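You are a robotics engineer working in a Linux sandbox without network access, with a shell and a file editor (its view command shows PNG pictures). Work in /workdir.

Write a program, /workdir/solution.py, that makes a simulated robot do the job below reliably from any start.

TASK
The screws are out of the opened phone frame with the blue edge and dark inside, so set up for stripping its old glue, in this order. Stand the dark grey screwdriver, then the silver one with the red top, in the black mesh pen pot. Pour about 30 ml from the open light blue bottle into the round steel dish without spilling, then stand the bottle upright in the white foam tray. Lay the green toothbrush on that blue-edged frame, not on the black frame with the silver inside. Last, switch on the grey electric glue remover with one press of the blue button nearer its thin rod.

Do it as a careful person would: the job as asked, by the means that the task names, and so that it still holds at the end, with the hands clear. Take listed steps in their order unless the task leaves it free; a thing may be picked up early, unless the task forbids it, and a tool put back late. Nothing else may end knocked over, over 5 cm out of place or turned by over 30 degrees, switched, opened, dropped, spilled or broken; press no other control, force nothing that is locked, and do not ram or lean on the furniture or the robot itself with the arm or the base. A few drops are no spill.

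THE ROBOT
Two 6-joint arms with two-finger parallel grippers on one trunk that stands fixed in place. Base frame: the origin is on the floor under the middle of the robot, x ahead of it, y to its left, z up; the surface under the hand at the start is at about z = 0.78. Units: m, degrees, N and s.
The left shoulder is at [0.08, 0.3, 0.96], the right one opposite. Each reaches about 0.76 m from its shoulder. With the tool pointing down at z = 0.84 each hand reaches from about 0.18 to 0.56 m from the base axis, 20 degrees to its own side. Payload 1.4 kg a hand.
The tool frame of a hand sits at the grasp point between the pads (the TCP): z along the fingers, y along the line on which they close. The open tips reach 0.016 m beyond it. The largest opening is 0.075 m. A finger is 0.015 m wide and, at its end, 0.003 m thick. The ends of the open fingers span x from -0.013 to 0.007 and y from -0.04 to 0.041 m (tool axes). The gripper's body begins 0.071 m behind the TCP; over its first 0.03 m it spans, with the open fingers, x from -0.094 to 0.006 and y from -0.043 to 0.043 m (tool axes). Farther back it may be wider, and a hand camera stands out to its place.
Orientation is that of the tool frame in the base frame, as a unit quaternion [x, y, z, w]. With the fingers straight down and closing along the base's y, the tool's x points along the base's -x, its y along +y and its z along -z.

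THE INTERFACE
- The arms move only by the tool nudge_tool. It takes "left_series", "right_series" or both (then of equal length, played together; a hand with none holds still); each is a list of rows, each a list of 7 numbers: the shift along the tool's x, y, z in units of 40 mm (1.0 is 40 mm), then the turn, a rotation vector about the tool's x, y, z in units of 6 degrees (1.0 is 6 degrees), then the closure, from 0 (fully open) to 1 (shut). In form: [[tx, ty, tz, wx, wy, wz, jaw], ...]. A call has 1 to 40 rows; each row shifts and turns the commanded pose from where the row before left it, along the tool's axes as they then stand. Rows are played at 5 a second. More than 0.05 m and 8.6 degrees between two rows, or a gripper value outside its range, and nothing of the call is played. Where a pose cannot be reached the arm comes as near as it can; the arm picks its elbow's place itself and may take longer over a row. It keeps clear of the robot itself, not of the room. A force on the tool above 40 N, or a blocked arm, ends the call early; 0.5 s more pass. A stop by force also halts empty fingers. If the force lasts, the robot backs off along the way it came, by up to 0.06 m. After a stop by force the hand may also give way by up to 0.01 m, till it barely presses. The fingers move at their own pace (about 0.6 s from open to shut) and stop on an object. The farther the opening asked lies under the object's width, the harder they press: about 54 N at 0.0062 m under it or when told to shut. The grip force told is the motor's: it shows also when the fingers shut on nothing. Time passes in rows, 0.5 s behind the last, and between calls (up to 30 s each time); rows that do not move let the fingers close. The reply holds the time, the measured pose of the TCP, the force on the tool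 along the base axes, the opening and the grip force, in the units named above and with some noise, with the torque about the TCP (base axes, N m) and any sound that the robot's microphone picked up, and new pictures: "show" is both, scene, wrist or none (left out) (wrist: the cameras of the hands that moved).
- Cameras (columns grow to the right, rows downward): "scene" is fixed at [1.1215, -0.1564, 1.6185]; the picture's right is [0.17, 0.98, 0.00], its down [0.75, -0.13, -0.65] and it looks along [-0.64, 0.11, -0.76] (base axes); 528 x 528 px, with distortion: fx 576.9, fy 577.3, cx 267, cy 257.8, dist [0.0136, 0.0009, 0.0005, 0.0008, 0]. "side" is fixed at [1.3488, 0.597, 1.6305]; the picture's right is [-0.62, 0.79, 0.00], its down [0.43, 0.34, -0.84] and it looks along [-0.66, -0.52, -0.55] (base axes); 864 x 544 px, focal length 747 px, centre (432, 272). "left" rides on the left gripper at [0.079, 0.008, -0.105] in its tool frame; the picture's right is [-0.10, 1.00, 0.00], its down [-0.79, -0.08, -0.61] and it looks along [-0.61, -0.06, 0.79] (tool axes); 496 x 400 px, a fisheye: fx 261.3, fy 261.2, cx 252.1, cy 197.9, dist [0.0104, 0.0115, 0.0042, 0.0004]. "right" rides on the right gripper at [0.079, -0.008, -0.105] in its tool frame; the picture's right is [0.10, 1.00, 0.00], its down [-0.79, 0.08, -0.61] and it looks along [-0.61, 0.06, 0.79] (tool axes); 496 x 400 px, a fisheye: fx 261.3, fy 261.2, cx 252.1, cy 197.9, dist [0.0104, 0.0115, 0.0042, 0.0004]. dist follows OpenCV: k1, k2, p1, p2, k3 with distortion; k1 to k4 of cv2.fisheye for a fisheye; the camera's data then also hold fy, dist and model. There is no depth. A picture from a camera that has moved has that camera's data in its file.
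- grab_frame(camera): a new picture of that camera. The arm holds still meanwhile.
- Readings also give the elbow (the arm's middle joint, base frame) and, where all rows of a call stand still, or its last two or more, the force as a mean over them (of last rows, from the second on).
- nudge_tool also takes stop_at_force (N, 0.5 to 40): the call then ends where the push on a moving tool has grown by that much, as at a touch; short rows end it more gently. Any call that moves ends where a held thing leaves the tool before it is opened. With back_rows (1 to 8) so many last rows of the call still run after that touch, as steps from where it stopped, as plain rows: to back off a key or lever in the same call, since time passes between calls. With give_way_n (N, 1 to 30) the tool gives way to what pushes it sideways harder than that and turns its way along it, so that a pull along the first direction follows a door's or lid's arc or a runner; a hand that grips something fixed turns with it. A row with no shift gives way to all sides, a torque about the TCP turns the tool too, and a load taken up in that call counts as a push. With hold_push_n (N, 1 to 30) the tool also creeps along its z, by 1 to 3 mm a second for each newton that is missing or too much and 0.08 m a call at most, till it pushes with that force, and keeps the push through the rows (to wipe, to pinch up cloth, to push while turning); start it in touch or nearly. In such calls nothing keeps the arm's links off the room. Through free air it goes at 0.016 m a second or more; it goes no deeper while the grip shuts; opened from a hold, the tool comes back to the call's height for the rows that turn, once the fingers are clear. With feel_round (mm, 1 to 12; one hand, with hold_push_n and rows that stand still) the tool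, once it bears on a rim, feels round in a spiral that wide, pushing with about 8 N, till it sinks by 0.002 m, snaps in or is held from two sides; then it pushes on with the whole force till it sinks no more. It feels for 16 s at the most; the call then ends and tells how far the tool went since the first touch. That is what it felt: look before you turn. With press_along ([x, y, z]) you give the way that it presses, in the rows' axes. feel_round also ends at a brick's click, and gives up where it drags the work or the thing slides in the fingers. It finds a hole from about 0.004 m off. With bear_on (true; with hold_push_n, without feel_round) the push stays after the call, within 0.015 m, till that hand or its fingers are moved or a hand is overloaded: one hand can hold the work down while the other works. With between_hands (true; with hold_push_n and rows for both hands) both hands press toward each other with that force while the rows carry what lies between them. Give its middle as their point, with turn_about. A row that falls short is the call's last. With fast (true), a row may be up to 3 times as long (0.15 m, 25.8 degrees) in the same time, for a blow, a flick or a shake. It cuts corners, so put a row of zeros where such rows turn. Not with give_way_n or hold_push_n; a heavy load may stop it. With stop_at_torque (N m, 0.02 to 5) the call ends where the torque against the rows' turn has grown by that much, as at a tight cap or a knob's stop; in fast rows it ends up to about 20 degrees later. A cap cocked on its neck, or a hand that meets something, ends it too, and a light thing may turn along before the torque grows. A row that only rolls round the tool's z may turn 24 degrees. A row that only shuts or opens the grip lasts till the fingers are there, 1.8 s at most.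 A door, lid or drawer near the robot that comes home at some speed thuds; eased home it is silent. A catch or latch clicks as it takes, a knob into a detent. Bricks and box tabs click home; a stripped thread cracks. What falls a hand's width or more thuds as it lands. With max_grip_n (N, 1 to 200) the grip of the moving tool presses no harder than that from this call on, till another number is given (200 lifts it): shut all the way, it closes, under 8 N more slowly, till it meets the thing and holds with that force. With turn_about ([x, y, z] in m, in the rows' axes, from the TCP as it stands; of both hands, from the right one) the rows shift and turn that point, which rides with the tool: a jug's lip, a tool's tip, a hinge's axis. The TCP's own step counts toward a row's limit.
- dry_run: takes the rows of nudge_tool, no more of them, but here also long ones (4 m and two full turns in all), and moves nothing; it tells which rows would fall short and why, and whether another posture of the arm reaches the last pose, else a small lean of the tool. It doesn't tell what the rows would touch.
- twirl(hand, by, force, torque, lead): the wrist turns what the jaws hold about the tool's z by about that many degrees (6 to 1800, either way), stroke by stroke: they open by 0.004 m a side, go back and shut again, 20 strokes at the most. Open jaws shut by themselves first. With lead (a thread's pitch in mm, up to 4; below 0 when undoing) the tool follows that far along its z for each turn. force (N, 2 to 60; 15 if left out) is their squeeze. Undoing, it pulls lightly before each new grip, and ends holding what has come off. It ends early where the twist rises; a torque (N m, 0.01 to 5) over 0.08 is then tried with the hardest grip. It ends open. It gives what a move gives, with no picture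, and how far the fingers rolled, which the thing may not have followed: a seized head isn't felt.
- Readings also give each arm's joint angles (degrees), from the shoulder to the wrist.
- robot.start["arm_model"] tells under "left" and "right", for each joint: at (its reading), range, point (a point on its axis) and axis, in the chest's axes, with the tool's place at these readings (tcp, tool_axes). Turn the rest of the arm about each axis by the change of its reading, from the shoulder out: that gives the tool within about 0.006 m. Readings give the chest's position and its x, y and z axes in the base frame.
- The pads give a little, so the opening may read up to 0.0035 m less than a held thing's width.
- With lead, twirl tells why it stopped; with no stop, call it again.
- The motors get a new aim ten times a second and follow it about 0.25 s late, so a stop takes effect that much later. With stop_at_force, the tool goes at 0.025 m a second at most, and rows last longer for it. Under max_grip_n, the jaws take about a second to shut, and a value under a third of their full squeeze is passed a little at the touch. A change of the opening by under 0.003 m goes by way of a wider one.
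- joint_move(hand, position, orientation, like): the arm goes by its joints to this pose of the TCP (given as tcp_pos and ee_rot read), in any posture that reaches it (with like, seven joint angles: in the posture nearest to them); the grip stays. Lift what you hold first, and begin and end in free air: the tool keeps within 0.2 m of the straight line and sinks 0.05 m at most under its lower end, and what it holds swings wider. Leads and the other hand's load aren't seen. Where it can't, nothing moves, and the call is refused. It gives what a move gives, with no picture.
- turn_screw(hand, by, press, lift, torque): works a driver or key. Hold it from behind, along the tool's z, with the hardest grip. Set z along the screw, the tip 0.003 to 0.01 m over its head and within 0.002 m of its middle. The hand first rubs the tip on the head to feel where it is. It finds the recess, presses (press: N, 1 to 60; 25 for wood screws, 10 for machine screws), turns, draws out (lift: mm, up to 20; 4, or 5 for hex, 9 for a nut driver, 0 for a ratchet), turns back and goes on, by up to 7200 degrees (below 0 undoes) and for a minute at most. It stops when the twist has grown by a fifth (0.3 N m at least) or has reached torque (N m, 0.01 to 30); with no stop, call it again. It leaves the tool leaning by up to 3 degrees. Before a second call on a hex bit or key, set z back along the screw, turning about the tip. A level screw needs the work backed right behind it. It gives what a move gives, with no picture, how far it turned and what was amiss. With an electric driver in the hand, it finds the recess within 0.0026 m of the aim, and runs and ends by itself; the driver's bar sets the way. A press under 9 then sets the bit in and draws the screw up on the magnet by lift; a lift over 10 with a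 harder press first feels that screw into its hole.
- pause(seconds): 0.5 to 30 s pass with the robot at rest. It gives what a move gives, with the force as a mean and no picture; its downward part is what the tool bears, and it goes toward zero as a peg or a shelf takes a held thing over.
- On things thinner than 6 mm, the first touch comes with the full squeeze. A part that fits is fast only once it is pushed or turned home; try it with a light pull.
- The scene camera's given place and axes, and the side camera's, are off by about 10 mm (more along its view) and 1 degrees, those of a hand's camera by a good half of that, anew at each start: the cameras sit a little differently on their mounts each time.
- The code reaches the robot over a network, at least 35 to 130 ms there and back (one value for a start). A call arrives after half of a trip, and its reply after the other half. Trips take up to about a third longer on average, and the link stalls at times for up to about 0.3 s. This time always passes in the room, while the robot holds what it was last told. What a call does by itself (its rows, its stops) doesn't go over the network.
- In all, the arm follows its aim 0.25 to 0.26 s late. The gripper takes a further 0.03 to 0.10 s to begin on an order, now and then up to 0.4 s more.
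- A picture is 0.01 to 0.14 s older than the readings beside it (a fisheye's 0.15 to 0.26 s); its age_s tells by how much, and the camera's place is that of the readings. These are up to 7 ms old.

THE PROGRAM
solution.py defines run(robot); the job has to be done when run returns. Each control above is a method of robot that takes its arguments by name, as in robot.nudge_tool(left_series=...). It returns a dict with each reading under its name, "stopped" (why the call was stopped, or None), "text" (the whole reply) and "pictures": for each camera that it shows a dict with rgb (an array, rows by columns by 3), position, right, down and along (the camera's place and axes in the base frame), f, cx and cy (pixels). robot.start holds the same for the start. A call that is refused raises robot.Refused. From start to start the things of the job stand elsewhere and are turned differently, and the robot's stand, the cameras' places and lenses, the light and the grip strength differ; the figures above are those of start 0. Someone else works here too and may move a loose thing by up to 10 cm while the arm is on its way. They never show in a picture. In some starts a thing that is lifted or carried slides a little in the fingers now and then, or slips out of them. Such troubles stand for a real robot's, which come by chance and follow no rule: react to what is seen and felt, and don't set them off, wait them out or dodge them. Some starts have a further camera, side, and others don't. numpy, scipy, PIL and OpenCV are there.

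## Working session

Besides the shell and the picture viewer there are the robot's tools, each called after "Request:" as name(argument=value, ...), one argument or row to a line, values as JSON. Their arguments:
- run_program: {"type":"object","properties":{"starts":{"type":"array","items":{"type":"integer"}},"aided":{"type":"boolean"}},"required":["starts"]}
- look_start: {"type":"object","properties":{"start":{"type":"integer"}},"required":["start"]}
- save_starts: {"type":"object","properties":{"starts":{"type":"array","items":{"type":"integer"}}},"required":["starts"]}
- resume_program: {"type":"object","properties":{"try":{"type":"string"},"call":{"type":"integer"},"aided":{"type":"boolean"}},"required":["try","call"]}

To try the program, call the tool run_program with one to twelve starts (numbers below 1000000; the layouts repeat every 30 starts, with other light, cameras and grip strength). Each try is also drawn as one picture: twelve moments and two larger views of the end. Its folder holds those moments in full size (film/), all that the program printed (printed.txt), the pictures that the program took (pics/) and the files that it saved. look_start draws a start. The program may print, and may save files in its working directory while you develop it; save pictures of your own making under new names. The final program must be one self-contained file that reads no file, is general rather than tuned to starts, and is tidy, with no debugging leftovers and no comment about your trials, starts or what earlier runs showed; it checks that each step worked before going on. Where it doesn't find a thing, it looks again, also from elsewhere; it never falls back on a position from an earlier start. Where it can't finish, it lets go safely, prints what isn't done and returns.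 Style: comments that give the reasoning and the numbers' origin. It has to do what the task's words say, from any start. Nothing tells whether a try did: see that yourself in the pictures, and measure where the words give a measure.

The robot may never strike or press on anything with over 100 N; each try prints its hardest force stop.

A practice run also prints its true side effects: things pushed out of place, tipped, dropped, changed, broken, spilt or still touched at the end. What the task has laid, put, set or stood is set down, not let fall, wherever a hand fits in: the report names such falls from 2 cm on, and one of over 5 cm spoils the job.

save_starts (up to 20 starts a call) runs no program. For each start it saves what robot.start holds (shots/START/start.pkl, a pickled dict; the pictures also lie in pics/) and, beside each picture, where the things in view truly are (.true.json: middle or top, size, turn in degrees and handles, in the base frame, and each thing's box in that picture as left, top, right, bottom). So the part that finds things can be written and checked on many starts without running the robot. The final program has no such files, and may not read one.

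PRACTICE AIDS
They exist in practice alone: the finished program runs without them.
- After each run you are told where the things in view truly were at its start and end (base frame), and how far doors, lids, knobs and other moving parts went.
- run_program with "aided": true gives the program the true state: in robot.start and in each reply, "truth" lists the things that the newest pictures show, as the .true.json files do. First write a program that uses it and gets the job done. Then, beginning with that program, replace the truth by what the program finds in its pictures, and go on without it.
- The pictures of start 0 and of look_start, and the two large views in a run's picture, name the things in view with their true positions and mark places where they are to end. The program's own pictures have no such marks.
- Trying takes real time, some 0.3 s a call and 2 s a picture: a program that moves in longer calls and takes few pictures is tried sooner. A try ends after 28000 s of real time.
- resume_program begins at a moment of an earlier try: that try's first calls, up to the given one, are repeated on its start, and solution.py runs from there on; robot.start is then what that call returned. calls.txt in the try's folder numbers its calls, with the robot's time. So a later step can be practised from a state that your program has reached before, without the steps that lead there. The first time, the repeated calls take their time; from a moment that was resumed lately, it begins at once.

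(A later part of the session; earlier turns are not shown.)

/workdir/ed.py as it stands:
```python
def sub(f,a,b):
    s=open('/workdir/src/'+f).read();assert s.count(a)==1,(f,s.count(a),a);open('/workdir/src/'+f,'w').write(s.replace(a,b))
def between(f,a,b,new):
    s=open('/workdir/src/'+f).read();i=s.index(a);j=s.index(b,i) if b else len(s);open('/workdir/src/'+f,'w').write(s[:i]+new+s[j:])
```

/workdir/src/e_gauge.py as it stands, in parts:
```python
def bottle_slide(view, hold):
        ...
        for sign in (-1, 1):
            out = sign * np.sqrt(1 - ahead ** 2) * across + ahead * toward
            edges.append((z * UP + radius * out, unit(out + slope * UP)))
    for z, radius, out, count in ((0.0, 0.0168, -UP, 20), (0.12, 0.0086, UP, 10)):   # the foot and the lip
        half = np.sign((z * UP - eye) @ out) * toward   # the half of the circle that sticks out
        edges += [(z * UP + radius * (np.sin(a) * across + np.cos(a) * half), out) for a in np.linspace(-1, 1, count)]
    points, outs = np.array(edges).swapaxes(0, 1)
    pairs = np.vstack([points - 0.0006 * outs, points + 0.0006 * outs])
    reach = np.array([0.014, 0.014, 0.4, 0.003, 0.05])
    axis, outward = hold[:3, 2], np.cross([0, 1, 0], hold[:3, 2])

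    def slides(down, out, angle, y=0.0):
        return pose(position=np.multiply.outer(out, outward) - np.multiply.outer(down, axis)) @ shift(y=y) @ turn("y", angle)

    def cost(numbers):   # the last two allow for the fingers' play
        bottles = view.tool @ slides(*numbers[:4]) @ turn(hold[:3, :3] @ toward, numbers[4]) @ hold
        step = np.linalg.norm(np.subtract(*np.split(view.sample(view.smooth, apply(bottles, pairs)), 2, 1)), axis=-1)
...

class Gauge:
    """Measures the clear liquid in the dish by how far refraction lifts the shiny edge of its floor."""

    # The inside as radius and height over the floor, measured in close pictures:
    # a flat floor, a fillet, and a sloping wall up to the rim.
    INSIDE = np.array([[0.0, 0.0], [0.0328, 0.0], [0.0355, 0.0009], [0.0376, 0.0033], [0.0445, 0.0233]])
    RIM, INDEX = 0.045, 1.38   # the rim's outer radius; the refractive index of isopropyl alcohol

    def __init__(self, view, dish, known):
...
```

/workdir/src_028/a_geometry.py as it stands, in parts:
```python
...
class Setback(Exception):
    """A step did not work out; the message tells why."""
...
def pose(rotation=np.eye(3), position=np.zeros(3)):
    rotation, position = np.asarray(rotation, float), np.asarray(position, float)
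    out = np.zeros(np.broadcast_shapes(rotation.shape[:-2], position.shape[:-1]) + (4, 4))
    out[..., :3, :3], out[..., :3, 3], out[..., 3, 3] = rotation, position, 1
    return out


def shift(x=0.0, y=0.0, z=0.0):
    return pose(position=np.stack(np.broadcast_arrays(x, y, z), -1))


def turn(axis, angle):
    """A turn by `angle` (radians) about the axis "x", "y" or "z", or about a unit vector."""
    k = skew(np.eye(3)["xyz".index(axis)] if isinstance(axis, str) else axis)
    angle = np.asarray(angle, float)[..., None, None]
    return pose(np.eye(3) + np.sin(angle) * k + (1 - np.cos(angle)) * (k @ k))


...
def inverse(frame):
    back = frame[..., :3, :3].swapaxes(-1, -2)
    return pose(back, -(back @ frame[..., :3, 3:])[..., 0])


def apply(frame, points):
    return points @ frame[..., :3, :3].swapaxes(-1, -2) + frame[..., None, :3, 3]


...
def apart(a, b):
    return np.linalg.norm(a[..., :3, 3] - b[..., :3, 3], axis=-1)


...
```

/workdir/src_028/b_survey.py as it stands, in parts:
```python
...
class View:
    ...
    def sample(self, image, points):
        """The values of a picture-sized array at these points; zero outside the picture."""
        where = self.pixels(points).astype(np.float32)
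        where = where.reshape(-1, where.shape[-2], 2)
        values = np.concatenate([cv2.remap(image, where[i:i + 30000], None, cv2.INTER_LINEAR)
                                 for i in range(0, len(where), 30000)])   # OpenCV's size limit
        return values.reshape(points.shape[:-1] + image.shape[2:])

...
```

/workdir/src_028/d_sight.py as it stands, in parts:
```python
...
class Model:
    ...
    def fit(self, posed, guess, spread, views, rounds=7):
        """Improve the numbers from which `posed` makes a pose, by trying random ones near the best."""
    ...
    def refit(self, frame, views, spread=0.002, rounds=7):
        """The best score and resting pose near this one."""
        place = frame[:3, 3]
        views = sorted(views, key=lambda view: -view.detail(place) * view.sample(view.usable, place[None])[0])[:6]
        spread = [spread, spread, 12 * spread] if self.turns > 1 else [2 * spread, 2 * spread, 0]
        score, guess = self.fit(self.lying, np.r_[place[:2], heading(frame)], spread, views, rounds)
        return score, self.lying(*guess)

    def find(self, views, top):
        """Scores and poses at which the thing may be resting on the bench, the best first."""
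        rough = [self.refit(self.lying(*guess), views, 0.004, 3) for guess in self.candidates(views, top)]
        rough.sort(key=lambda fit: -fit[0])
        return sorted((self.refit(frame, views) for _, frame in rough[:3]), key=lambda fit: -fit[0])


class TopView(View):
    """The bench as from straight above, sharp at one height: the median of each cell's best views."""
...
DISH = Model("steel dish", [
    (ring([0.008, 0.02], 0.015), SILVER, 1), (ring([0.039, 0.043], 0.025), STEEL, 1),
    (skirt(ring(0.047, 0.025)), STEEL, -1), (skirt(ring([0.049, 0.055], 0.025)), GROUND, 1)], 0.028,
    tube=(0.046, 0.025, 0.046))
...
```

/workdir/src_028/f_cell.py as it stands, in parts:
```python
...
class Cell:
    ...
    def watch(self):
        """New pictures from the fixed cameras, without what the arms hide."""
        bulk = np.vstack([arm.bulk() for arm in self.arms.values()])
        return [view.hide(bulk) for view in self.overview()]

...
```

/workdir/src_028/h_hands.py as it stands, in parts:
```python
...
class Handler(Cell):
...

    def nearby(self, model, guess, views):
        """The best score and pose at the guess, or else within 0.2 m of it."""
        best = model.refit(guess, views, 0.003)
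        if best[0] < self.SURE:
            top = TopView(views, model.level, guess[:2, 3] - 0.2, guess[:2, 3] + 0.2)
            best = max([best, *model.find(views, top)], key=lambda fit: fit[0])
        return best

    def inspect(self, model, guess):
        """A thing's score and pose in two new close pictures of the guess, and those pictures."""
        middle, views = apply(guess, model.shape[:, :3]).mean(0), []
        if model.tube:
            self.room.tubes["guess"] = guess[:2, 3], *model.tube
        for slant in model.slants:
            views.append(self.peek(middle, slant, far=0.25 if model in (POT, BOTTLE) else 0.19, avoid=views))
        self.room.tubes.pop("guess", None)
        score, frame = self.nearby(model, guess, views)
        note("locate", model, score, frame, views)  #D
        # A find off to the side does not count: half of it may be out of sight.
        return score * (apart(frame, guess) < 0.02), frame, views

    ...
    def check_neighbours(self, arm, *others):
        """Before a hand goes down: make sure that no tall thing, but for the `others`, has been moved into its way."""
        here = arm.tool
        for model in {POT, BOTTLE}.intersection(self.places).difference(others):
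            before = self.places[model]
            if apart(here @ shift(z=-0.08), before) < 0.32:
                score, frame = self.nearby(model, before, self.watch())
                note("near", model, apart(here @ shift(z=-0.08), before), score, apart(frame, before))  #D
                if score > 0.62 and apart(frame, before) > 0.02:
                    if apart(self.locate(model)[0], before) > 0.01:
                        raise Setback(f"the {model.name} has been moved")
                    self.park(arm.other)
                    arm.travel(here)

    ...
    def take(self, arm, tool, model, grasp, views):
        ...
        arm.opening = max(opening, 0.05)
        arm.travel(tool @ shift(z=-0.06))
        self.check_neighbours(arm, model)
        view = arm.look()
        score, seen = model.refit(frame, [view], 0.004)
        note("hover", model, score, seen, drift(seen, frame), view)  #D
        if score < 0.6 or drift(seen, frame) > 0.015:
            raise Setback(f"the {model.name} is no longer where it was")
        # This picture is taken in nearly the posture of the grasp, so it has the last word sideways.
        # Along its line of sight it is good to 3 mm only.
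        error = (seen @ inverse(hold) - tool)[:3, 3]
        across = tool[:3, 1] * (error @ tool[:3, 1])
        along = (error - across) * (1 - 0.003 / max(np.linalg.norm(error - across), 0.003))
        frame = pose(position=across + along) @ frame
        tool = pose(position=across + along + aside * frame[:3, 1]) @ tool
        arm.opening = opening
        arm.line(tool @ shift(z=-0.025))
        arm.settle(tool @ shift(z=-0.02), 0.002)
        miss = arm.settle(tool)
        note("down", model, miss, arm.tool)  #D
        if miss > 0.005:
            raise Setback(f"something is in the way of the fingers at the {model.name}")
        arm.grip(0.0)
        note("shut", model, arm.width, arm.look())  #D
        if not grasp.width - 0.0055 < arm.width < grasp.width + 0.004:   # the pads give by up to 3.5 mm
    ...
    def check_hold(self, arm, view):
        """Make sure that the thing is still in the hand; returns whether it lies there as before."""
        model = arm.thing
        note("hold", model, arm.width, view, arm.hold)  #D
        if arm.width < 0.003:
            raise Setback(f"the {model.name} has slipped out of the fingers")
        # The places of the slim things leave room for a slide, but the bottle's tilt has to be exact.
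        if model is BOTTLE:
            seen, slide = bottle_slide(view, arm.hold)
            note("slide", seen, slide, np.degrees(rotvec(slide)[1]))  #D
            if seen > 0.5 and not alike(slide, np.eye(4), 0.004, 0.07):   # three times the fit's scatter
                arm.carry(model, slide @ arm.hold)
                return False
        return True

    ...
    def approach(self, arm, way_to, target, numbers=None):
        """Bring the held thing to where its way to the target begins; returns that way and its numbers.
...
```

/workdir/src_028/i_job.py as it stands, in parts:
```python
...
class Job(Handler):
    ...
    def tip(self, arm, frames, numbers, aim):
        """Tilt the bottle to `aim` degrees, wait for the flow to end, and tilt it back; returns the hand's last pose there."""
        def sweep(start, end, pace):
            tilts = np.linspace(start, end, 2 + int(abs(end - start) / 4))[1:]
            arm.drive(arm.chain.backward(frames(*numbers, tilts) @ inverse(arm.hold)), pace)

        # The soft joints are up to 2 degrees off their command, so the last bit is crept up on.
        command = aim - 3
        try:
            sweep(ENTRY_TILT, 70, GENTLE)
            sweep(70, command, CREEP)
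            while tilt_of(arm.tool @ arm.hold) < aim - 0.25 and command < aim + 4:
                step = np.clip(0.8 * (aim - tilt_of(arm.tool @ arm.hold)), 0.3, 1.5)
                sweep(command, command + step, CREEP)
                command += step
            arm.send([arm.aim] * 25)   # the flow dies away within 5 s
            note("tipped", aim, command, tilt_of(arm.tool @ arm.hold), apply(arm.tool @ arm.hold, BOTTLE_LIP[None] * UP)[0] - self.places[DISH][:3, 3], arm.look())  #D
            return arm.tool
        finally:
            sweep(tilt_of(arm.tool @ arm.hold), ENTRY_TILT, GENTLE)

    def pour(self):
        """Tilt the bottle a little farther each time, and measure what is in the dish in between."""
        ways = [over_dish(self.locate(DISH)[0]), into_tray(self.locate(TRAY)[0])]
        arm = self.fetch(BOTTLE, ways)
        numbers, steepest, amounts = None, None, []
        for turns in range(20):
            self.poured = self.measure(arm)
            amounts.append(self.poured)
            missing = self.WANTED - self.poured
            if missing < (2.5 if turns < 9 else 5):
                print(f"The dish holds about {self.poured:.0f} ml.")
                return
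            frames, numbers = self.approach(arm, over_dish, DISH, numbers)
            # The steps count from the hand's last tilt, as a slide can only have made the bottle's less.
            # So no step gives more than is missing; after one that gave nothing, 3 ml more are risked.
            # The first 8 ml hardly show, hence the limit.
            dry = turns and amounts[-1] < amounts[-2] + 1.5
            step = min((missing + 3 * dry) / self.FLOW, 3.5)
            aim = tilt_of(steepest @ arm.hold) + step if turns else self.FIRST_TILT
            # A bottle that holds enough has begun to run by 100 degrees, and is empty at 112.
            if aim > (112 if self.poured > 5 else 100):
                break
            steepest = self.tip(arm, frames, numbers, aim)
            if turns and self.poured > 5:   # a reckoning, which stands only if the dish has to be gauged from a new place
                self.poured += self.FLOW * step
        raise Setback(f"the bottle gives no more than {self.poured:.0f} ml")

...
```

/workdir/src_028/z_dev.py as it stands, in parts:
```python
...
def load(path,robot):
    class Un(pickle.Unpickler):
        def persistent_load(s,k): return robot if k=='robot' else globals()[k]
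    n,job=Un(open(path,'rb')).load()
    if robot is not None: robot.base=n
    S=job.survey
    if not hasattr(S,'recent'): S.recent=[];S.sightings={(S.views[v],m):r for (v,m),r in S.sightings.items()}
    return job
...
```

```bash
cd /workdir && PYTHONPATH=. python3 - <<'E'
from ed import *
between('h_hands.py',"        # This picture is taken in nearly the posture of the grasp","        arm.opening = opening\n",'''        # This picture is taken in nearly the posture of the grasp, so it has the last word sideways.
        # Along its line of sight it can be a centimetre off, and the two earlier ones stand.
        across = tool[:3, 1] * ((seen @ inverse(hold) - tool)[:3, 3] @ tool[:3, 1])
        frame = pose(position=across) @ frame
        tool = pose(position=across + aside * frame[:3, 1]) @ tool
''')
between('h_hands.py',"    def nearby(self","    def inspect",'''    def nearby(self, model, guess, views, reach=0.2):
        """The best score and pose at the guess, or else within `reach` of it."""
        fits = [model.refit(guess, views, 0.003)]
        if fits[0][0] < self.SURE:
            top = TopView(views, model.level, guess[:2, 3] - 0.2, guess[:2, 3] + 0.2)
            fits += [fit for fit in model.find(views, top) if apart(fit[1], guess) < reach]
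        return max(fits, key=lambda fit: fit[0])

''')
sub('h_hands.py',"score, frame = self.nearby(model, before, self.watch())\n","score, frame = self.nearby(model, before, self.watch(), 0.115)   # things are moved by 10 cm at most\n")
sub('h_hands.py',"if seen > 0.5 and not alike","if seen > 0.47 and not alike")
E
grep -n 'def find' -A32 src/d_sight.py; grep -n 'def refit' -A22 src/d_sight.py; grep -n 'def apart' -A6 src/a_geometry.py;  grep -n 'def drift' -A6 src/a_geometry.py; awk '/== checkpoint 6/,/== checkpoint 7/' runs/028_start44/out.txt | cut -c1-200
```

```text
147:    def find(self, views, top):
148-        """Scores and poses at which the thing may be resting on the bench, the best first."""
149-        rough = [self.refit(self.lying(*guess), views, 0.004, 3) for guess in self.candidates(views, top)]
150-        rough.sort(key=lambda fit: -fit[0])
151-        return sorted((self.refit(frame, views) for _, frame in rough[:3]), key=lambda fit: -fit[0])
152-
153-
154-class TopView(View):
155-    """The bench as from straight above, sharp at one height: the median of each cell's best views."""
156-
157-    CELL = 0.0015
158-
159-    def __init__(self, views, level, low, high):
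160-        self.grid = plan_grid(*(np.arange(low[k], high[k], self.CELL) for k in (0, 1)), BENCH + level)
161-        self.frame = shift(x=2.0, z=1000.0)   # a hair toward the scene camera, so that outlines agree with it
162-        self.tones = np.concatenate([self.median(views, strip) for strip in np.array_split(self.grid, 16)])
163-        ground = cv2.erode(self.shows(GROUND).astype(np.uint8), np.ones((9, 9)))
164-        self.on_bench = np.zeros(ground.shape, np.uint8)
165-        if ground.any():
166-            cv2.fillConvexPoly(self.on_bench, cv2.convexHull(cv2.findNonZero(ground)), 1)
167-        self.on_bench = cv2.dilate(self.on_bench, np.ones((31, 31))) > 0
168-
169-    @staticmethod
170-    def median(views, cells):
171-        seen = np.array([view.sample(view.tones, cells.astype(np.float32)) for view in views])
172-        weights = seen[..., 3] * [view.detail(cells) for view in views]
173-        seen = np.take_along_axis(seen, np.argsort(-weights, 0)[:5, ..., None], 0)
174-        count = (seen[..., 3] > 0.99).sum(0)
175-        seen = np.sort(np.where(seen[..., 3:] > 0.99, seen, 9), 0)
176-        tones = np.take_along_axis(seen, np.maximum(count - 1, 0)[None, ..., None] // 2, 0)[0]
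177-        tones[..., 3] = count > 0
178-        return tones
179-
139:    def refit(self, frame, views, spread=0.002, rounds=7):
140-        """The best score and resting pose near this one."""
141-        place = frame[:3, 3]
142-        views = sorted(views, key=lambda view: -view.detail(place) * view.sample(view.usable, place[None])[0])[:6]
143-        spread = [spread, spread, 12 * spread] if self.turns > 1 else [2 * spread, 2 * spread, 0]
144-        score, guess = self.fit(self.lying, np.r_[place[:2], heading(frame)], spread, views, rounds)
145-        return score, self.lying(*guess)
146-
147-    def find(self, views, top):
148-        """Scores and poses at which the thing may be resting on the bench, the best first."""
149-        rough = [self.refit(self.lying(*guess), views, 0.004, 3) for guess in self.candidates(views, top)]
150-        rough.sort(key=lambda fit: -fit[0])
151-        return sorted((self.refit(frame, views) for _, frame in rough[:3]), key=lambda fit: -fit[0])
152-
153-
154-class TopView(View):
155-    """The bench as from straight above, sharp at one height: the median of each cell's best views."""
156-
157-    CELL = 0.0015
158-
159-    def __init__(self, views, level, low, high):
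160-        self.grid = plan_grid(*(np.arange(low[k], high[k], self.CELL) for k in (0, 1)), BENCH + level)
161-        self.frame = shift(x=2.0, z=1000.0)   # a hair toward the scene camera, so that outlines agree with it
94:def apart(a, b):
95-    return np.linalg.norm(a[..., :3, 3] - b[..., :3, 3], axis=-1)
96-
97-
98-def alike(a, b, distance, angle):
99-    return apart(a, b) < distance and np.linalg.norm(rotvec(inverse(a) @ b)) < angle
100-
102:def drift(a, b):
103-    """How far a thing has moved between two poses, at its worst end."""
104-    ends = np.array([[-0.06, 0, 0], [0.06, 0, 0]])
105-    return np.linalg.norm(apply(a, ends) - apply(b, ends), axis=-1).max(-1)
106-
107-
108-def combinations(*choices):
== checkpoint 6 call 428 rss 423
 432  157 1937 locate blue-edged phone frame 0.9341 (435.5 -130.2 780.0 |-32) <v138 right> <v139 right>
 437  159 1962 SETBACK the left arm did not finish its move (held back)
 442  162 1986 locate blue-edged phone frame 0.9473 (433.9 -129.0 780.0 |-32) <v140 right> <v141 right>
 447  165 2010 locate green toothbrush 0.9504 (511.1 170.8 786.0 |-55) <v142 left> <v143 left>
 448  167 2018 plan green toothbrush left 1.0756 [ 0.976  0.473  0.3    0.355 -0.08 ]
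 448  167 2018 plan green toothbrush right -11.0000 [0.986 0.094 0.372 0.88  0.066]
 451  167 2028 near pen pot 0.2489 0.6680 0.0118
 452  167 2031 hover green toothbrush 0.9450 (510.5 166.1 786.0 |-55) 0.0048 <v144 left>
   [truth] cleaning toothbrush [0.528, 0.168, 0.786] -> [0.525, 0.165, 0.786] -55.0 0 call 456
 457  167 2043 down green toothbrush 0.0002 (503.3 170.9 798.0 |125)
 459  167 2047 shut green toothbrush 0.0126 <v145 left>
   [held] 461 err [ 0. -1.  2.] tilt 2 0.7 w 0.0126
 461  168 2054 hold green toothbrush 0.0126 <v146 left> (1.1 0.0 13.2 |-180)
 461  169 2055 way green toothbrush left 1.5400 [ 0.181 -0.08 ]
 464  170 2074 near pen pot 0.2032 0.7119 0.1776
   [held] 465 err [ 4. -3.  1.] tilt 8 7.1 w 0.0126
   [held] 467 err [ 4. -3.  1.] tilt 8 7.0 w 0.0126
   [held] 469 err [ 4. -4.  1.] tilt 8 7.0 w 0.0126
 469  174 2111 locate pen pot 0.9180 (447.1 28.6 780.0 |0) <v147 right> <v148 right>
   [held] 471 err [-0.  2.  3.] tilt 1 0.1 w 0.0126
   [held] 473 err [-0.  2.  3.] tilt 1 0.6 w 0.0126
 473  174 2142 hold green toothbrush 0.0126 <v149 left> (1.1 0.0 13.2 |-180)
 475  175 2145 there? blue-edged phone frame 0.7808 0.0027 <v150 left> <v151 scene> <v152 side>
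   [held] 479 err [-1.  1.  3.] tilt 1 0.1 w 0.0126
 479  175 2155 put green toothbrush 0.0012 0.0126 <v153 left>
 481  175 2158 there? blue-edged phone frame 0.8529 0.0023 <v154 left> <v155 scene> <v156 side>
 487  177 2178 rests green toothbrush 0.9469 (435.0 -129.7 797.0 |-37) 0.9207 (434.2 -128.9 780.0 |-34) [ 0.001 -0.   ] <v157 right>
== checkpoint 7 call 487 rss 423
```

```bash
cd /workdir && PYTHONPATH=. python3 - <<'E'
from ed import *
sub('h_hands.py',"views, reach=0.2):","views, reach=0.16):")
sub('h_hands.py',"guess[:2, 3] - 0.2, guess[:2, 3] + 0.2)","guess[:2, 3] - reach - 0.04, guess[:2, 3] + reach + 0.04)")
E
python3 - <<'E'
import pickle,numpy as np
np.set_printoptions(suppress=True,precision=3,linewidth=200)
L=pickle.load(open('/workdir/runs/028_start44/log.pkl','rb'))
for i in range(431,447):
    n,k,r=L[i]
    print(i,n,{a:len(b) for a,b in k.items() if 'series' in a},r.get('time'),r.get('stopped'))
    for s in('left','right'):
        if s+'_tcp_pos' in r: print('      ',s,r[s+'_tcp_pos'],r[s+'_joint angles'],r[s+'_ft_force'])
    print('      ',[x for x in r if not x.startswith(('left','right','chest','time','truth','stopped'))])
print(np.array(L[436][1].get('left_series',[[0]])))
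E
```

```text
431 nudge_tool {'right_series': 8} 825.1 None
       left [0.2823, 0.2966, 1.1211] [0.7, -28.2, 0.0, 97.7, 71.1, 90.4, 2.4] [0.6, -0.2, 0.3]
       right [0.3821, -0.1681, 0.8713] [6.6, 1.7, 0.0, 156.6, -26.0, 71.7, 90.0] [-0.2, 0.1, 3.4]
       []
432 nudge_tool {'right_series': 1} 825.9 None
       left [0.2823, 0.2965, 1.1211] [0.7, -28.2, 0.0, 97.7, 71.1, 90.4, 2.4] [0.3, -0.1, -0.1]
       right [0.382, -0.1681, 0.8711] [6.6, 1.7, 0.0, 156.6, -26.0, 71.7, 90.0] [-0.3, -0.1, 2.3]
       []
433 nudge_tool {'right_series': 11} 829.9 None
       left [0.2823, 0.2965, 1.1211] [0.8, -28.2, 0.0, 97.7, 71.1, 90.4, 2.4] [-1.1, -0.4, -0.2]
       right [0.2837, -0.2963, 1.1168] [-1.6, -26.5, 0.0, 97.0, 72.3, 86.8, 0.6] [-1.2, 2.1, -3.6]
       []
434 nudge_tool {'left_series': 11} 832.7 None
       left [0.5315, 0.2039, 0.8718] [0.1, 51.1, 0.0, 61.0, 64.9, 70.3, 70.6] [-10.0, 0.3, -1.4]
       right [0.2838, -0.2972, 1.1168] [-1.8, -26.5, 0.0, 97.0, 72.3, 86.8, 0.5] [-0.7, 1.5, -2.4]
       []
435 nudge_tool {'left_series': 1} 833.5 None
       left [0.5315, 0.2041, 0.8718] [0.1, 51.1, 0.0, 61.0, 64.9, 70.3, 70.6] [-5.9, -0.2, -0.1]
       right [0.2838, -0.2973, 1.1169] [-1.8, -26.5, 0.0, 97.0, 72.3, 86.8, 0.5] [0.0, 1.9, -2.0]
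       []
436 nudge_tool {'left_series': 21} 839.7 None
       left [0.5568, 0.2138, 0.9044] [7.6, 55.6, 0.0, 39.2, 79.2, 68.9, -78.9] [-10.9, 0.6, -4.0]
       right [0.2839, -0.2974, 1.1172] [-1.8, -26.5, 0.0, 96.9, 72.3, 86.8, 0.5] [0.3, 1.2, -1.4]
       []
437 joint_move {} 840.5 None
       left [0.5576, 0.214, 0.9031] [7.6, 55.7, 0.0, 39.3, 79.0, 69.0, -78.9] [-6.8, 0.7, -3.1]
       right [0.2839, -0.2974, 1.1173] [-1.8, -26.5, 0.0, 96.9, 72.3, 86.8, 0.5] [0.1, 0.8, -1.7]
       []
438 nudge_tool {'left_series': 12} 843.7 None
       left [0.2851, 0.296, 1.1175] [1.1, -27.4, 0.0, 98.0, 70.8, 90.7, 2.4] [0.6, -2.3, -0.2]
       right [0.2837, -0.2974, 1.1178] [-1.8, -26.5, 0.0, 96.9, 72.3, 86.8, 0.5] [0.5, 1.0, -2.3]
       []
439 nudge_tool {'right_series': 12} 846.9 None
       left [0.2851, 0.2959, 1.1174] [1.1, -27.4, 0.0, 98.0, 70.8, 90.8, 2.5] [0.8, -0.7, 1.7]
       right [0.4655, -0.1696, 0.8603] [4.2, 42.7, 0.0, 80.0, 60.1, 68.3, 72.5] [-4.9, -2.1, 0.5]
       []
440 nudge_tool {'right_series': 1} 847.7 None
       left [0.2851, 0.2959, 1.1174] [1.1, -27.4, 0.0, 98.0, 70.8, 90.8, 2.5] [1.2, 0.4, 2.1]
       right [0.4655, -0.1695, 0.8603] [4.2, 42.7, 0.0, 80.0, 60.1, 68.4, 72.5] [-5.3, -0.3, 0.7]
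       []
441 nudge_tool {'right_series': 10} 851.8 None
       left [0.2851, 0.296, 1.1174] [1.1, -27.4, 0.0, 98.0, 70.8, 90.8, 2.5] [0.9, 0.1, 1.5]
       right [0.4118, -0.1813, 0.9014] [4.6, 12.5, 0.0, 115.8, 27.4, 64.6, 28.3] [3.5, -0.3, 1.7]
       []
442 nudge_tool {'right_series': 1} 852.5 None
       left [0.2851, 0.2959, 1.1174] [1.1, -27.4, 0.0, 98.0, 70.8, 90.8, 2.5] [1.6, -0.6, 2.2]
       right [0.4117, -0.1813, 0.9012] [4.5, 12.5, 0.0, 115.8, 27.4, 64.6, 28.3] [1.4, -0.3, 2.0]
       []
443 nudge_tool {'right_series': 8} 856.2 None
       left [0.2851, 0.2961, 1.1173] [1.0, -27.5, 0.0, 98.0, 70.8, 90.7, 2.4] [1.5, -0.1, 2.2]
       right [0.2849, -0.2984, 1.1159] [-2.1, -26.4, 0.0, 97.3, 71.8, 86.7, 0.2] [-0.6, -0.1, -5.2]
       []
444 nudge_tool {'left_series': 12} 859.4 None
       left [0.536, 0.2004, 0.8783] [0.9, 52.6, 0.0, 56.4, 69.8, 72.0, 79.7] [5.1, -0.3, 1.6]
       right [0.2849, -0.2985, 1.1162] [-2.2, -26.4, 0.0, 97.3, 71.8, 86.7, 0.2] [-1.0, 1.0, -2.9]
       []
445 nudge_tool {'left_series': 1} 860.2 None
       left [0.5347, 0.2004, 0.8767] [0.9, 52.6, 0.0, 56.7, 69.8, 72.0, 79.7] [-1.3, 0.1, 1.2]
       right [0.2849, -0.2985, 1.1162] [-2.2, -26.4, 0.0, 97.3, 71.8, 86.7, 0.2] [-0.3, 0.2, -1.9]
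       []
446 nudge_tool {'left_series': 8} 864.0 None
       left [0.51, 0.2416, 0.8807] [-6.8, 50.5, 0.0, 64.0, 62.9, 53.6, 20.8] [-2.6, -1.9, -0.9]
       right [0.2849, -0.2986, 1.1164] [-2.2, -26.5, 0.0, 97.3, 71.8, 86.7, 0.2] [0.9, 0.1, -1.6]
       []
[[-0.109 -0.081 -0.191  0.321 -0.15   1.257  0.   ]
 [-0.139 -0.067 -0.186  0.299 -0.191  1.258  0.   ]
 [-0.167 -0.05  -0.182  0.271 -0.229  1.258  0.   ]
 [-0.193 -0.029 -0.179  0.238 -0.263  1.258  0.   ]
 [-0.216 -0.005 -0.176  0.201 -0.292  1.258  0.   ]
 [-0.236  0.023 -0.173  0.161 -0.316  1.258  0.   ]
 [-0.252  0.052 -0.171  0.118 -0.335  1.258  0.   ]
 [-0.264  0.084 -0.17   0.073 -0.347  1.258  0.   ]
 [-0.271  0.118 -0.17   0.026 -0.354  1.258  0.   ]
 [-0.275  0.152 -0.17  -0.021 -0.354  1.258  0.   ]
 [-0.1    0.076 -0.072  0.006 -0.085  1.249  0.   ]
 [ 0.196 -0.16   0.103  0.189  0.395  1.231  0.   ]
 [ 0.156 -0.179  0.106  0.23   0.371  1.232  0.   ]
 [ 0.115 -0.192  0.109  0.267  0.344  1.232  0.   ]
 [ 0.074 -0.2    0.113  0.302  0.313  1.232  0.   ]
 [ 0.032 -0.204  0.117  0.333  0.279  1.233  0.   ]
 [-0.009 -0.202  0.121  0.36   0.242  1.233  0.   ]
 [-0.05  -0.195  0.126  0.383  0.202  1.233  0.   ]
 [-0.088 -0.184  0.13   0.402  0.16   1.233  0.   ]
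 [-0.125 -0.168  0.135  0.416  0.117  1.233  0.   ]
 [-0.159 -0.149  0.14   0.426  0.072  1.233  0.   ]]
```

```bash
cd /workdir && PYTHONPATH=. python3 - <<'E'
from ed import *
sub('i_job.py','''        """Tilt the bottle to `aim` degrees, wait for the flow to end, and tilt it back; returns the hand's last pose there."""''','''        """Tilt the bottle to `aim` degrees till the flow ends, and back; returns the hand's steepest pose."""''')
sub('i_job.py','''            frames, numbers = self.approach(arm, over_dish, DISH, numbers)
''','''            if inverse(arm.hold)[2, 3] > 0.088:   # the shoulder begins 90 mm above the foot
                raise Setback("the bottle has slid down in the fingers, and has to be taken anew")
            frames, numbers = self.approach(arm, over_dish, DISH, numbers)
''')
between('e_gauge.py',"    reach = np.array([0.014, 0.014, 0.4, 0.003, 0.05])","class Gauge",'''    usual = np.array([0.018, 0.014, 0.4, 0.003, 0.05])   # down, outward and turned; then the fingers' play

    def slides(down, outward, angle):
        along = np.multiply.outer(outward, np.cross([0, 1, 0], hold[:3, 2])) - np.multiply.outer(down, hold[:3, 2])
        return pose(position=along) @ turn("y", angle)

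    def cost(numbers):
        bottles = view.tool @ shift(y=numbers[3]) @ slides(*numbers[:3]) @ turn(hold[:3, :3] @ toward, numbers[4]) @ hold
        step = np.linalg.norm(np.subtract(*np.split(view.sample(view.smooth, apply(bottles, pairs)), 2, 1)), axis=-1)
        # A step of 40 in colour is a fair edge, and a stronger one counts little more.
        return 0.02 * np.square(numbers.T / usual).sum(1) - (step / (step + 40)).mean(1)

    # Its weight can draw it twice as far down, till the fingers are at its shoulder.
    best = differential_evolution(cost, np.c_[-usual, usual * [2, 1, 1, 1, 1]], strategy="rand1bin", mutation=0.5,
                                  recombination=0.9, popsize=60, tol=0.002, seed=0, polish=False,
                                  updating="deferred", vectorized=True)
    return -best.fun, slides(*best.x[:3])


''')
E
cat t_entry.py; sed -n 1,146p src/d_sight.py
```

```text
from off import *
import glob,re
M={'dark':GREY_DRIVER,'silver':SILVER_DRIVER,'green':TOOTHBRUSH}
def entries(pat):
    for d in sorted(glob.glob(pat)):
        L=[l for l in open(d+'/out.txt') if '[held]' not in l and ' near ' not in l];first=None
        for i,l in enumerate(L):
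            if ' shut ' in l: first=int(re.search(r'<v(\d+)',l)[1])
            if ' hold ' in l and 'bottle' not in l and ' there? ' in L[i+1]:
                yield d,M[l.split()[4]],first,[int(k) for k in re.findall(r'<v(\d+)',L[i+1])],l[l.rindex('('):].strip()
if sys.argv[0].endswith('t_entry.py'):
    rows=[]
    for d,m,first,ks,h in entries(sys.argv[1]):
        if m is TOOTHBRUSH: continue
        vs=[V(d,k) for k in ks];tcp=vs[0].tool[:3,3]-.03*UP
        ims=[cv2.resize(V(d,first).lens['rgb'][0:300,150:350],(160,240)),cv2.resize(vs[0].lens['rgb'][0:300,150:350],(160,240))]
        for v in vs[1:]:
            c=v.pixels(tcp[None])[0];ims.append(cv2.resize(cv2.getRectSubPix(v.lens['rgb'],(100,120),(float(c[0]),float(c[1]))),(200,240),interpolation=cv2.INTER_CUBIC))
        while len(ims)<4: ims.append(0*ims[-1])
        im=np.hstack(ims)[...,::-1].copy();cv2.putText(im,d[-7:]+' '+h,(2,12),0,.45,(0,255,0));rows.append(im)
    rows=rows[:12]
    while len(rows)%2: rows.append(0*rows[0])
    cv2.imwrite('view/s.png',np.vstack([np.hstack(rows[i:i+2]) for i in range(0,len(rows),2)]))


# ---------------------------------------------------------------------------
# Finding things: each is a set of coloured patches in space, fitted to all pictures at once
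# ---------------------------------------------------------------------------

def spots(xs, ys, z):
    """Sample points as rows of x, y, z and a sideways shift, which only round outlines need."""
    return np.stack(combinations(xs, ys, z, 0.0), 1)


def ring(radii, z, x=0.0, count=24):
    angle, radius = combinations(np.arange(count) * 2 * np.pi / count, radii)
    return np.stack(np.broadcast_arrays(x + radius * np.cos(angle), radius * np.sin(angle), z, 0.0), 1)


def border(x, y, z):
    along = np.linspace(-0.9, 0.9, 9)
    return np.vstack([spots(x * along, [-y, y], z), spots([-x, x], y * along[::2], z)])


def flanks(xs, aside):
    """Points on both sides of the x axis, as it is seen."""
    return np.stack(combinations(xs, 0.0, 0.0, [-aside, aside]), 1)


def skirt(points):
    """Points beside a rim. From one side the thing's wall hides them, so its foot may stand in."""
    return np.array([points, points * [1, 1, 0, 1]])


def opposite(points):
    """Points round the end of an upright thing. It hides half of them, so those across from them may stand in."""
    return np.array([points, points * [-1, -1, 1, 1]]) + [0, 0, 0, 1e-6]   # which makes them an outline


def lathe(axis, places, radii):
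    """Points just inside and just outside the outline of a round part, from wherever it is seen."""
    along = np.linspace(places[0], places[-1], 3 + int((places[-1] - places[0]) / 0.007))
    radius = np.interp(along, places, radii)
    centres = along[:, None] * np.eye(3)[axis]
    inner = np.maximum(radius - 0.0015, 0)
    return [np.vstack([np.c_[centres, sign * aside] for aside in asides for sign in (-1, 1)])
            for asides in ((inner, 0.35 * inner), (radius + 0.0015, radius + 0.0035))]


def rod(axis, places, radii):
    """Balls that fill a round thing."""
    along = np.linspace(places[0], places[-1], 2 + int((places[-1] - places[0]) / 0.008))
    return balls(along[:, None] * np.eye(3)[axis], np.interp(along, places, radii))


class Model:
    """A kind of thing. Its look is made of patches that have a colour (+1) or must not have it (-1).

    The first patch surrounds the model's origin, or the point `level` above it; the search starts
    there and tries so many `turns`. A thing to be carried has a `shape`, and a tall one a `tube`.
    It is best seen from the two `slants` (radians off the vertical).
    """

    def __init__(self, name, patches, level=0.007, rest=np.eye(4), axis=0, turns=1,
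                 shape=np.zeros((1, 4)), tube=None, spills=False, slants=(0.0, 0.6)):
        self.name, self.patches, self.level, self.axis, self.turns = name, patches, level, axis, turns
        self.shape, self.tube, self.spills, self.slants = shape, tube, spills, slants
        self.rest = shift(z=BENCH) @ rest   # its pose when it rests on the bench at the base's origin

    def lying(self, x, y, yaw):
        return shift(x, y) @ turn("z", yaw) @ self.rest

    def rate(self, patch, frames, views):
        """How well one patch fits, from 0 to 1, for each of these poses of the thing."""
        points, shade, sign = patch
        layers, points = len(points) if points.ndim == 3 else 1, points.reshape(-1, 4)
        centres = apply(frames, points[:, :3]).astype(np.float32)
        total = weights = 0
        for view in views:
            where, worth = centres, view.detail(frames[:, :3, 3])
            if points[:, 3].any():   # an outline is only good when it is seen from the side
                across = np.cross(frames[:, :3, self.axis], unit(frames[:, :3, 3] - view.eye))
                where = centres + (points[:, 3:] * unit(across)[:, None]).astype(np.float32)
                worth = worth * (1.0 if isinstance(view, TopView) else (across ** 2).sum(1))
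            seen = view.sample(view.tones, where)
            seen = seen.reshape(len(frames), layers, -1, 4)
            weight = seen[..., 3].min(1) * worth[:, None]
            total = total + (weight * (sign * (likeness(seen, shade) - 0.5)).max(1)).sum(1)
            weights = weights + weight.sum(1)
        return 0.5 + total / (weights + 0.01 * weight.shape[1])   # what no picture shows is undecided

    def score(self, frames, views):
        """The harmonic mean over the patches, which one bad patch pulls down."""
        return 1 / np.mean([1 / (0.1 + self.rate(patch, frames, views)) for patch in self.patches], 0) - 0.1

    def fit(self, posed, guess, spread, views, rounds=7):
        """Improve the numbers from which `posed` makes a pose, by trying random ones near the best."""
        random, spread = np.random.default_rng(0), np.array(spread, float)
        first, scale = guess, spread + 1e-9
        for _ in range(rounds):
            trials = guess + spread * random.normal(size=(50 * len(spread), len(spread)))
            # What the pictures leave open stays as it was guessed.
            cost = 0.004 * np.square((trials - first) / scale).sum(1) - self.score(posed(*trials.T), views)
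            elite = trials[np.argsort(cost)[:5 * len(spread)]]
            guess, spread = elite.mean(0), 0.3 * spread + 0.8 * elite.std(0)
        return self.score(posed(*guess)[None], views)[0], guess

    def sift(self, cells, views, top, budget):
        """Rows of x, y, turn and cost for the promising poses on these cells; each patch weeds out more.

        The top view is enough for flat things. It smears the tall, round ones, but those need no turns.
        """
        cell, yaw = combinations(np.arange(len(cells)), np.arange(self.turns) * 2 * np.pi / self.turns)
        guesses, flat = np.c_[cells[cell, :2], yaw, 0 * yaw], self.turns > 1
        views, least = ([top], 0.2) if flat else (views, 0.45)
        for points, shade, sign in self.patches:
            if flat:
                points = points.reshape(-1, 4)
                points = points[abs(points[:, 2] + self.rest[2, 3] - top.grid[0, 0, 2]) < 0.013]
            if len(points) and len(guesses):
                # While there are many guesses, some of the points will do. An odd stride takes both sides.
                stride = int(points.size * len(guesses) * len(views) / budget) | 1
                rate = self.rate((points[..., ::stride, :], shade, sign), self.lying(*guesses.T[:3]), views)
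                guesses[:, 3] += 1 / (0.1 + rate)
                guesses = guesses[rate > least]
        return guesses

    def candidates(self, views, top):
        """The most promising places and turns that differ from each other."""
        cells = top.grid[::2, ::2][(top.on_bench & (likeness(top.tones, self.patches[0][1]) > 0.3))[::2, ::2]]
        parts = 1 + len(cells) * self.turns // 20000   # which keeps the memory small
        budget = (6e6 if self.turns > 1 else 12e6) / parts
        guesses = np.vstack([self.sift(cells[k::parts], views, top, budget) for k in range(parts)])
        guesses = guesses[np.argsort(guesses[:, 3]), :3]
        distinct = []
        while len(guesses) and len(distinct) < 8:
            distinct.append(guesses[0])
            guesses = guesses[(np.linalg.norm(guesses[:, :2] - guesses[0, :2], axis=1) > 0.02)
                              | (np.cos(guesses[:, 2] - guesses[0, 2]) < 0.5)]
        return distinct

    def refit(self, frame, views, spread=0.002, rounds=7):
        """The best score and resting pose near this one."""
        place = frame[:3, 3]
        views = sorted(views, key=lambda view: -view.detail(place) * view.sample(view.usable, place[None])[0])[:6]
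        spread = [spread, spread, 12 * spread] if self.turns > 1 else [2 * spread, 2 * spread, 0]
        score, guess = self.fit(self.lying, np.r_[place[:2], heading(frame)], spread, views, rounds)
        return score, self.lying(*guess)
```

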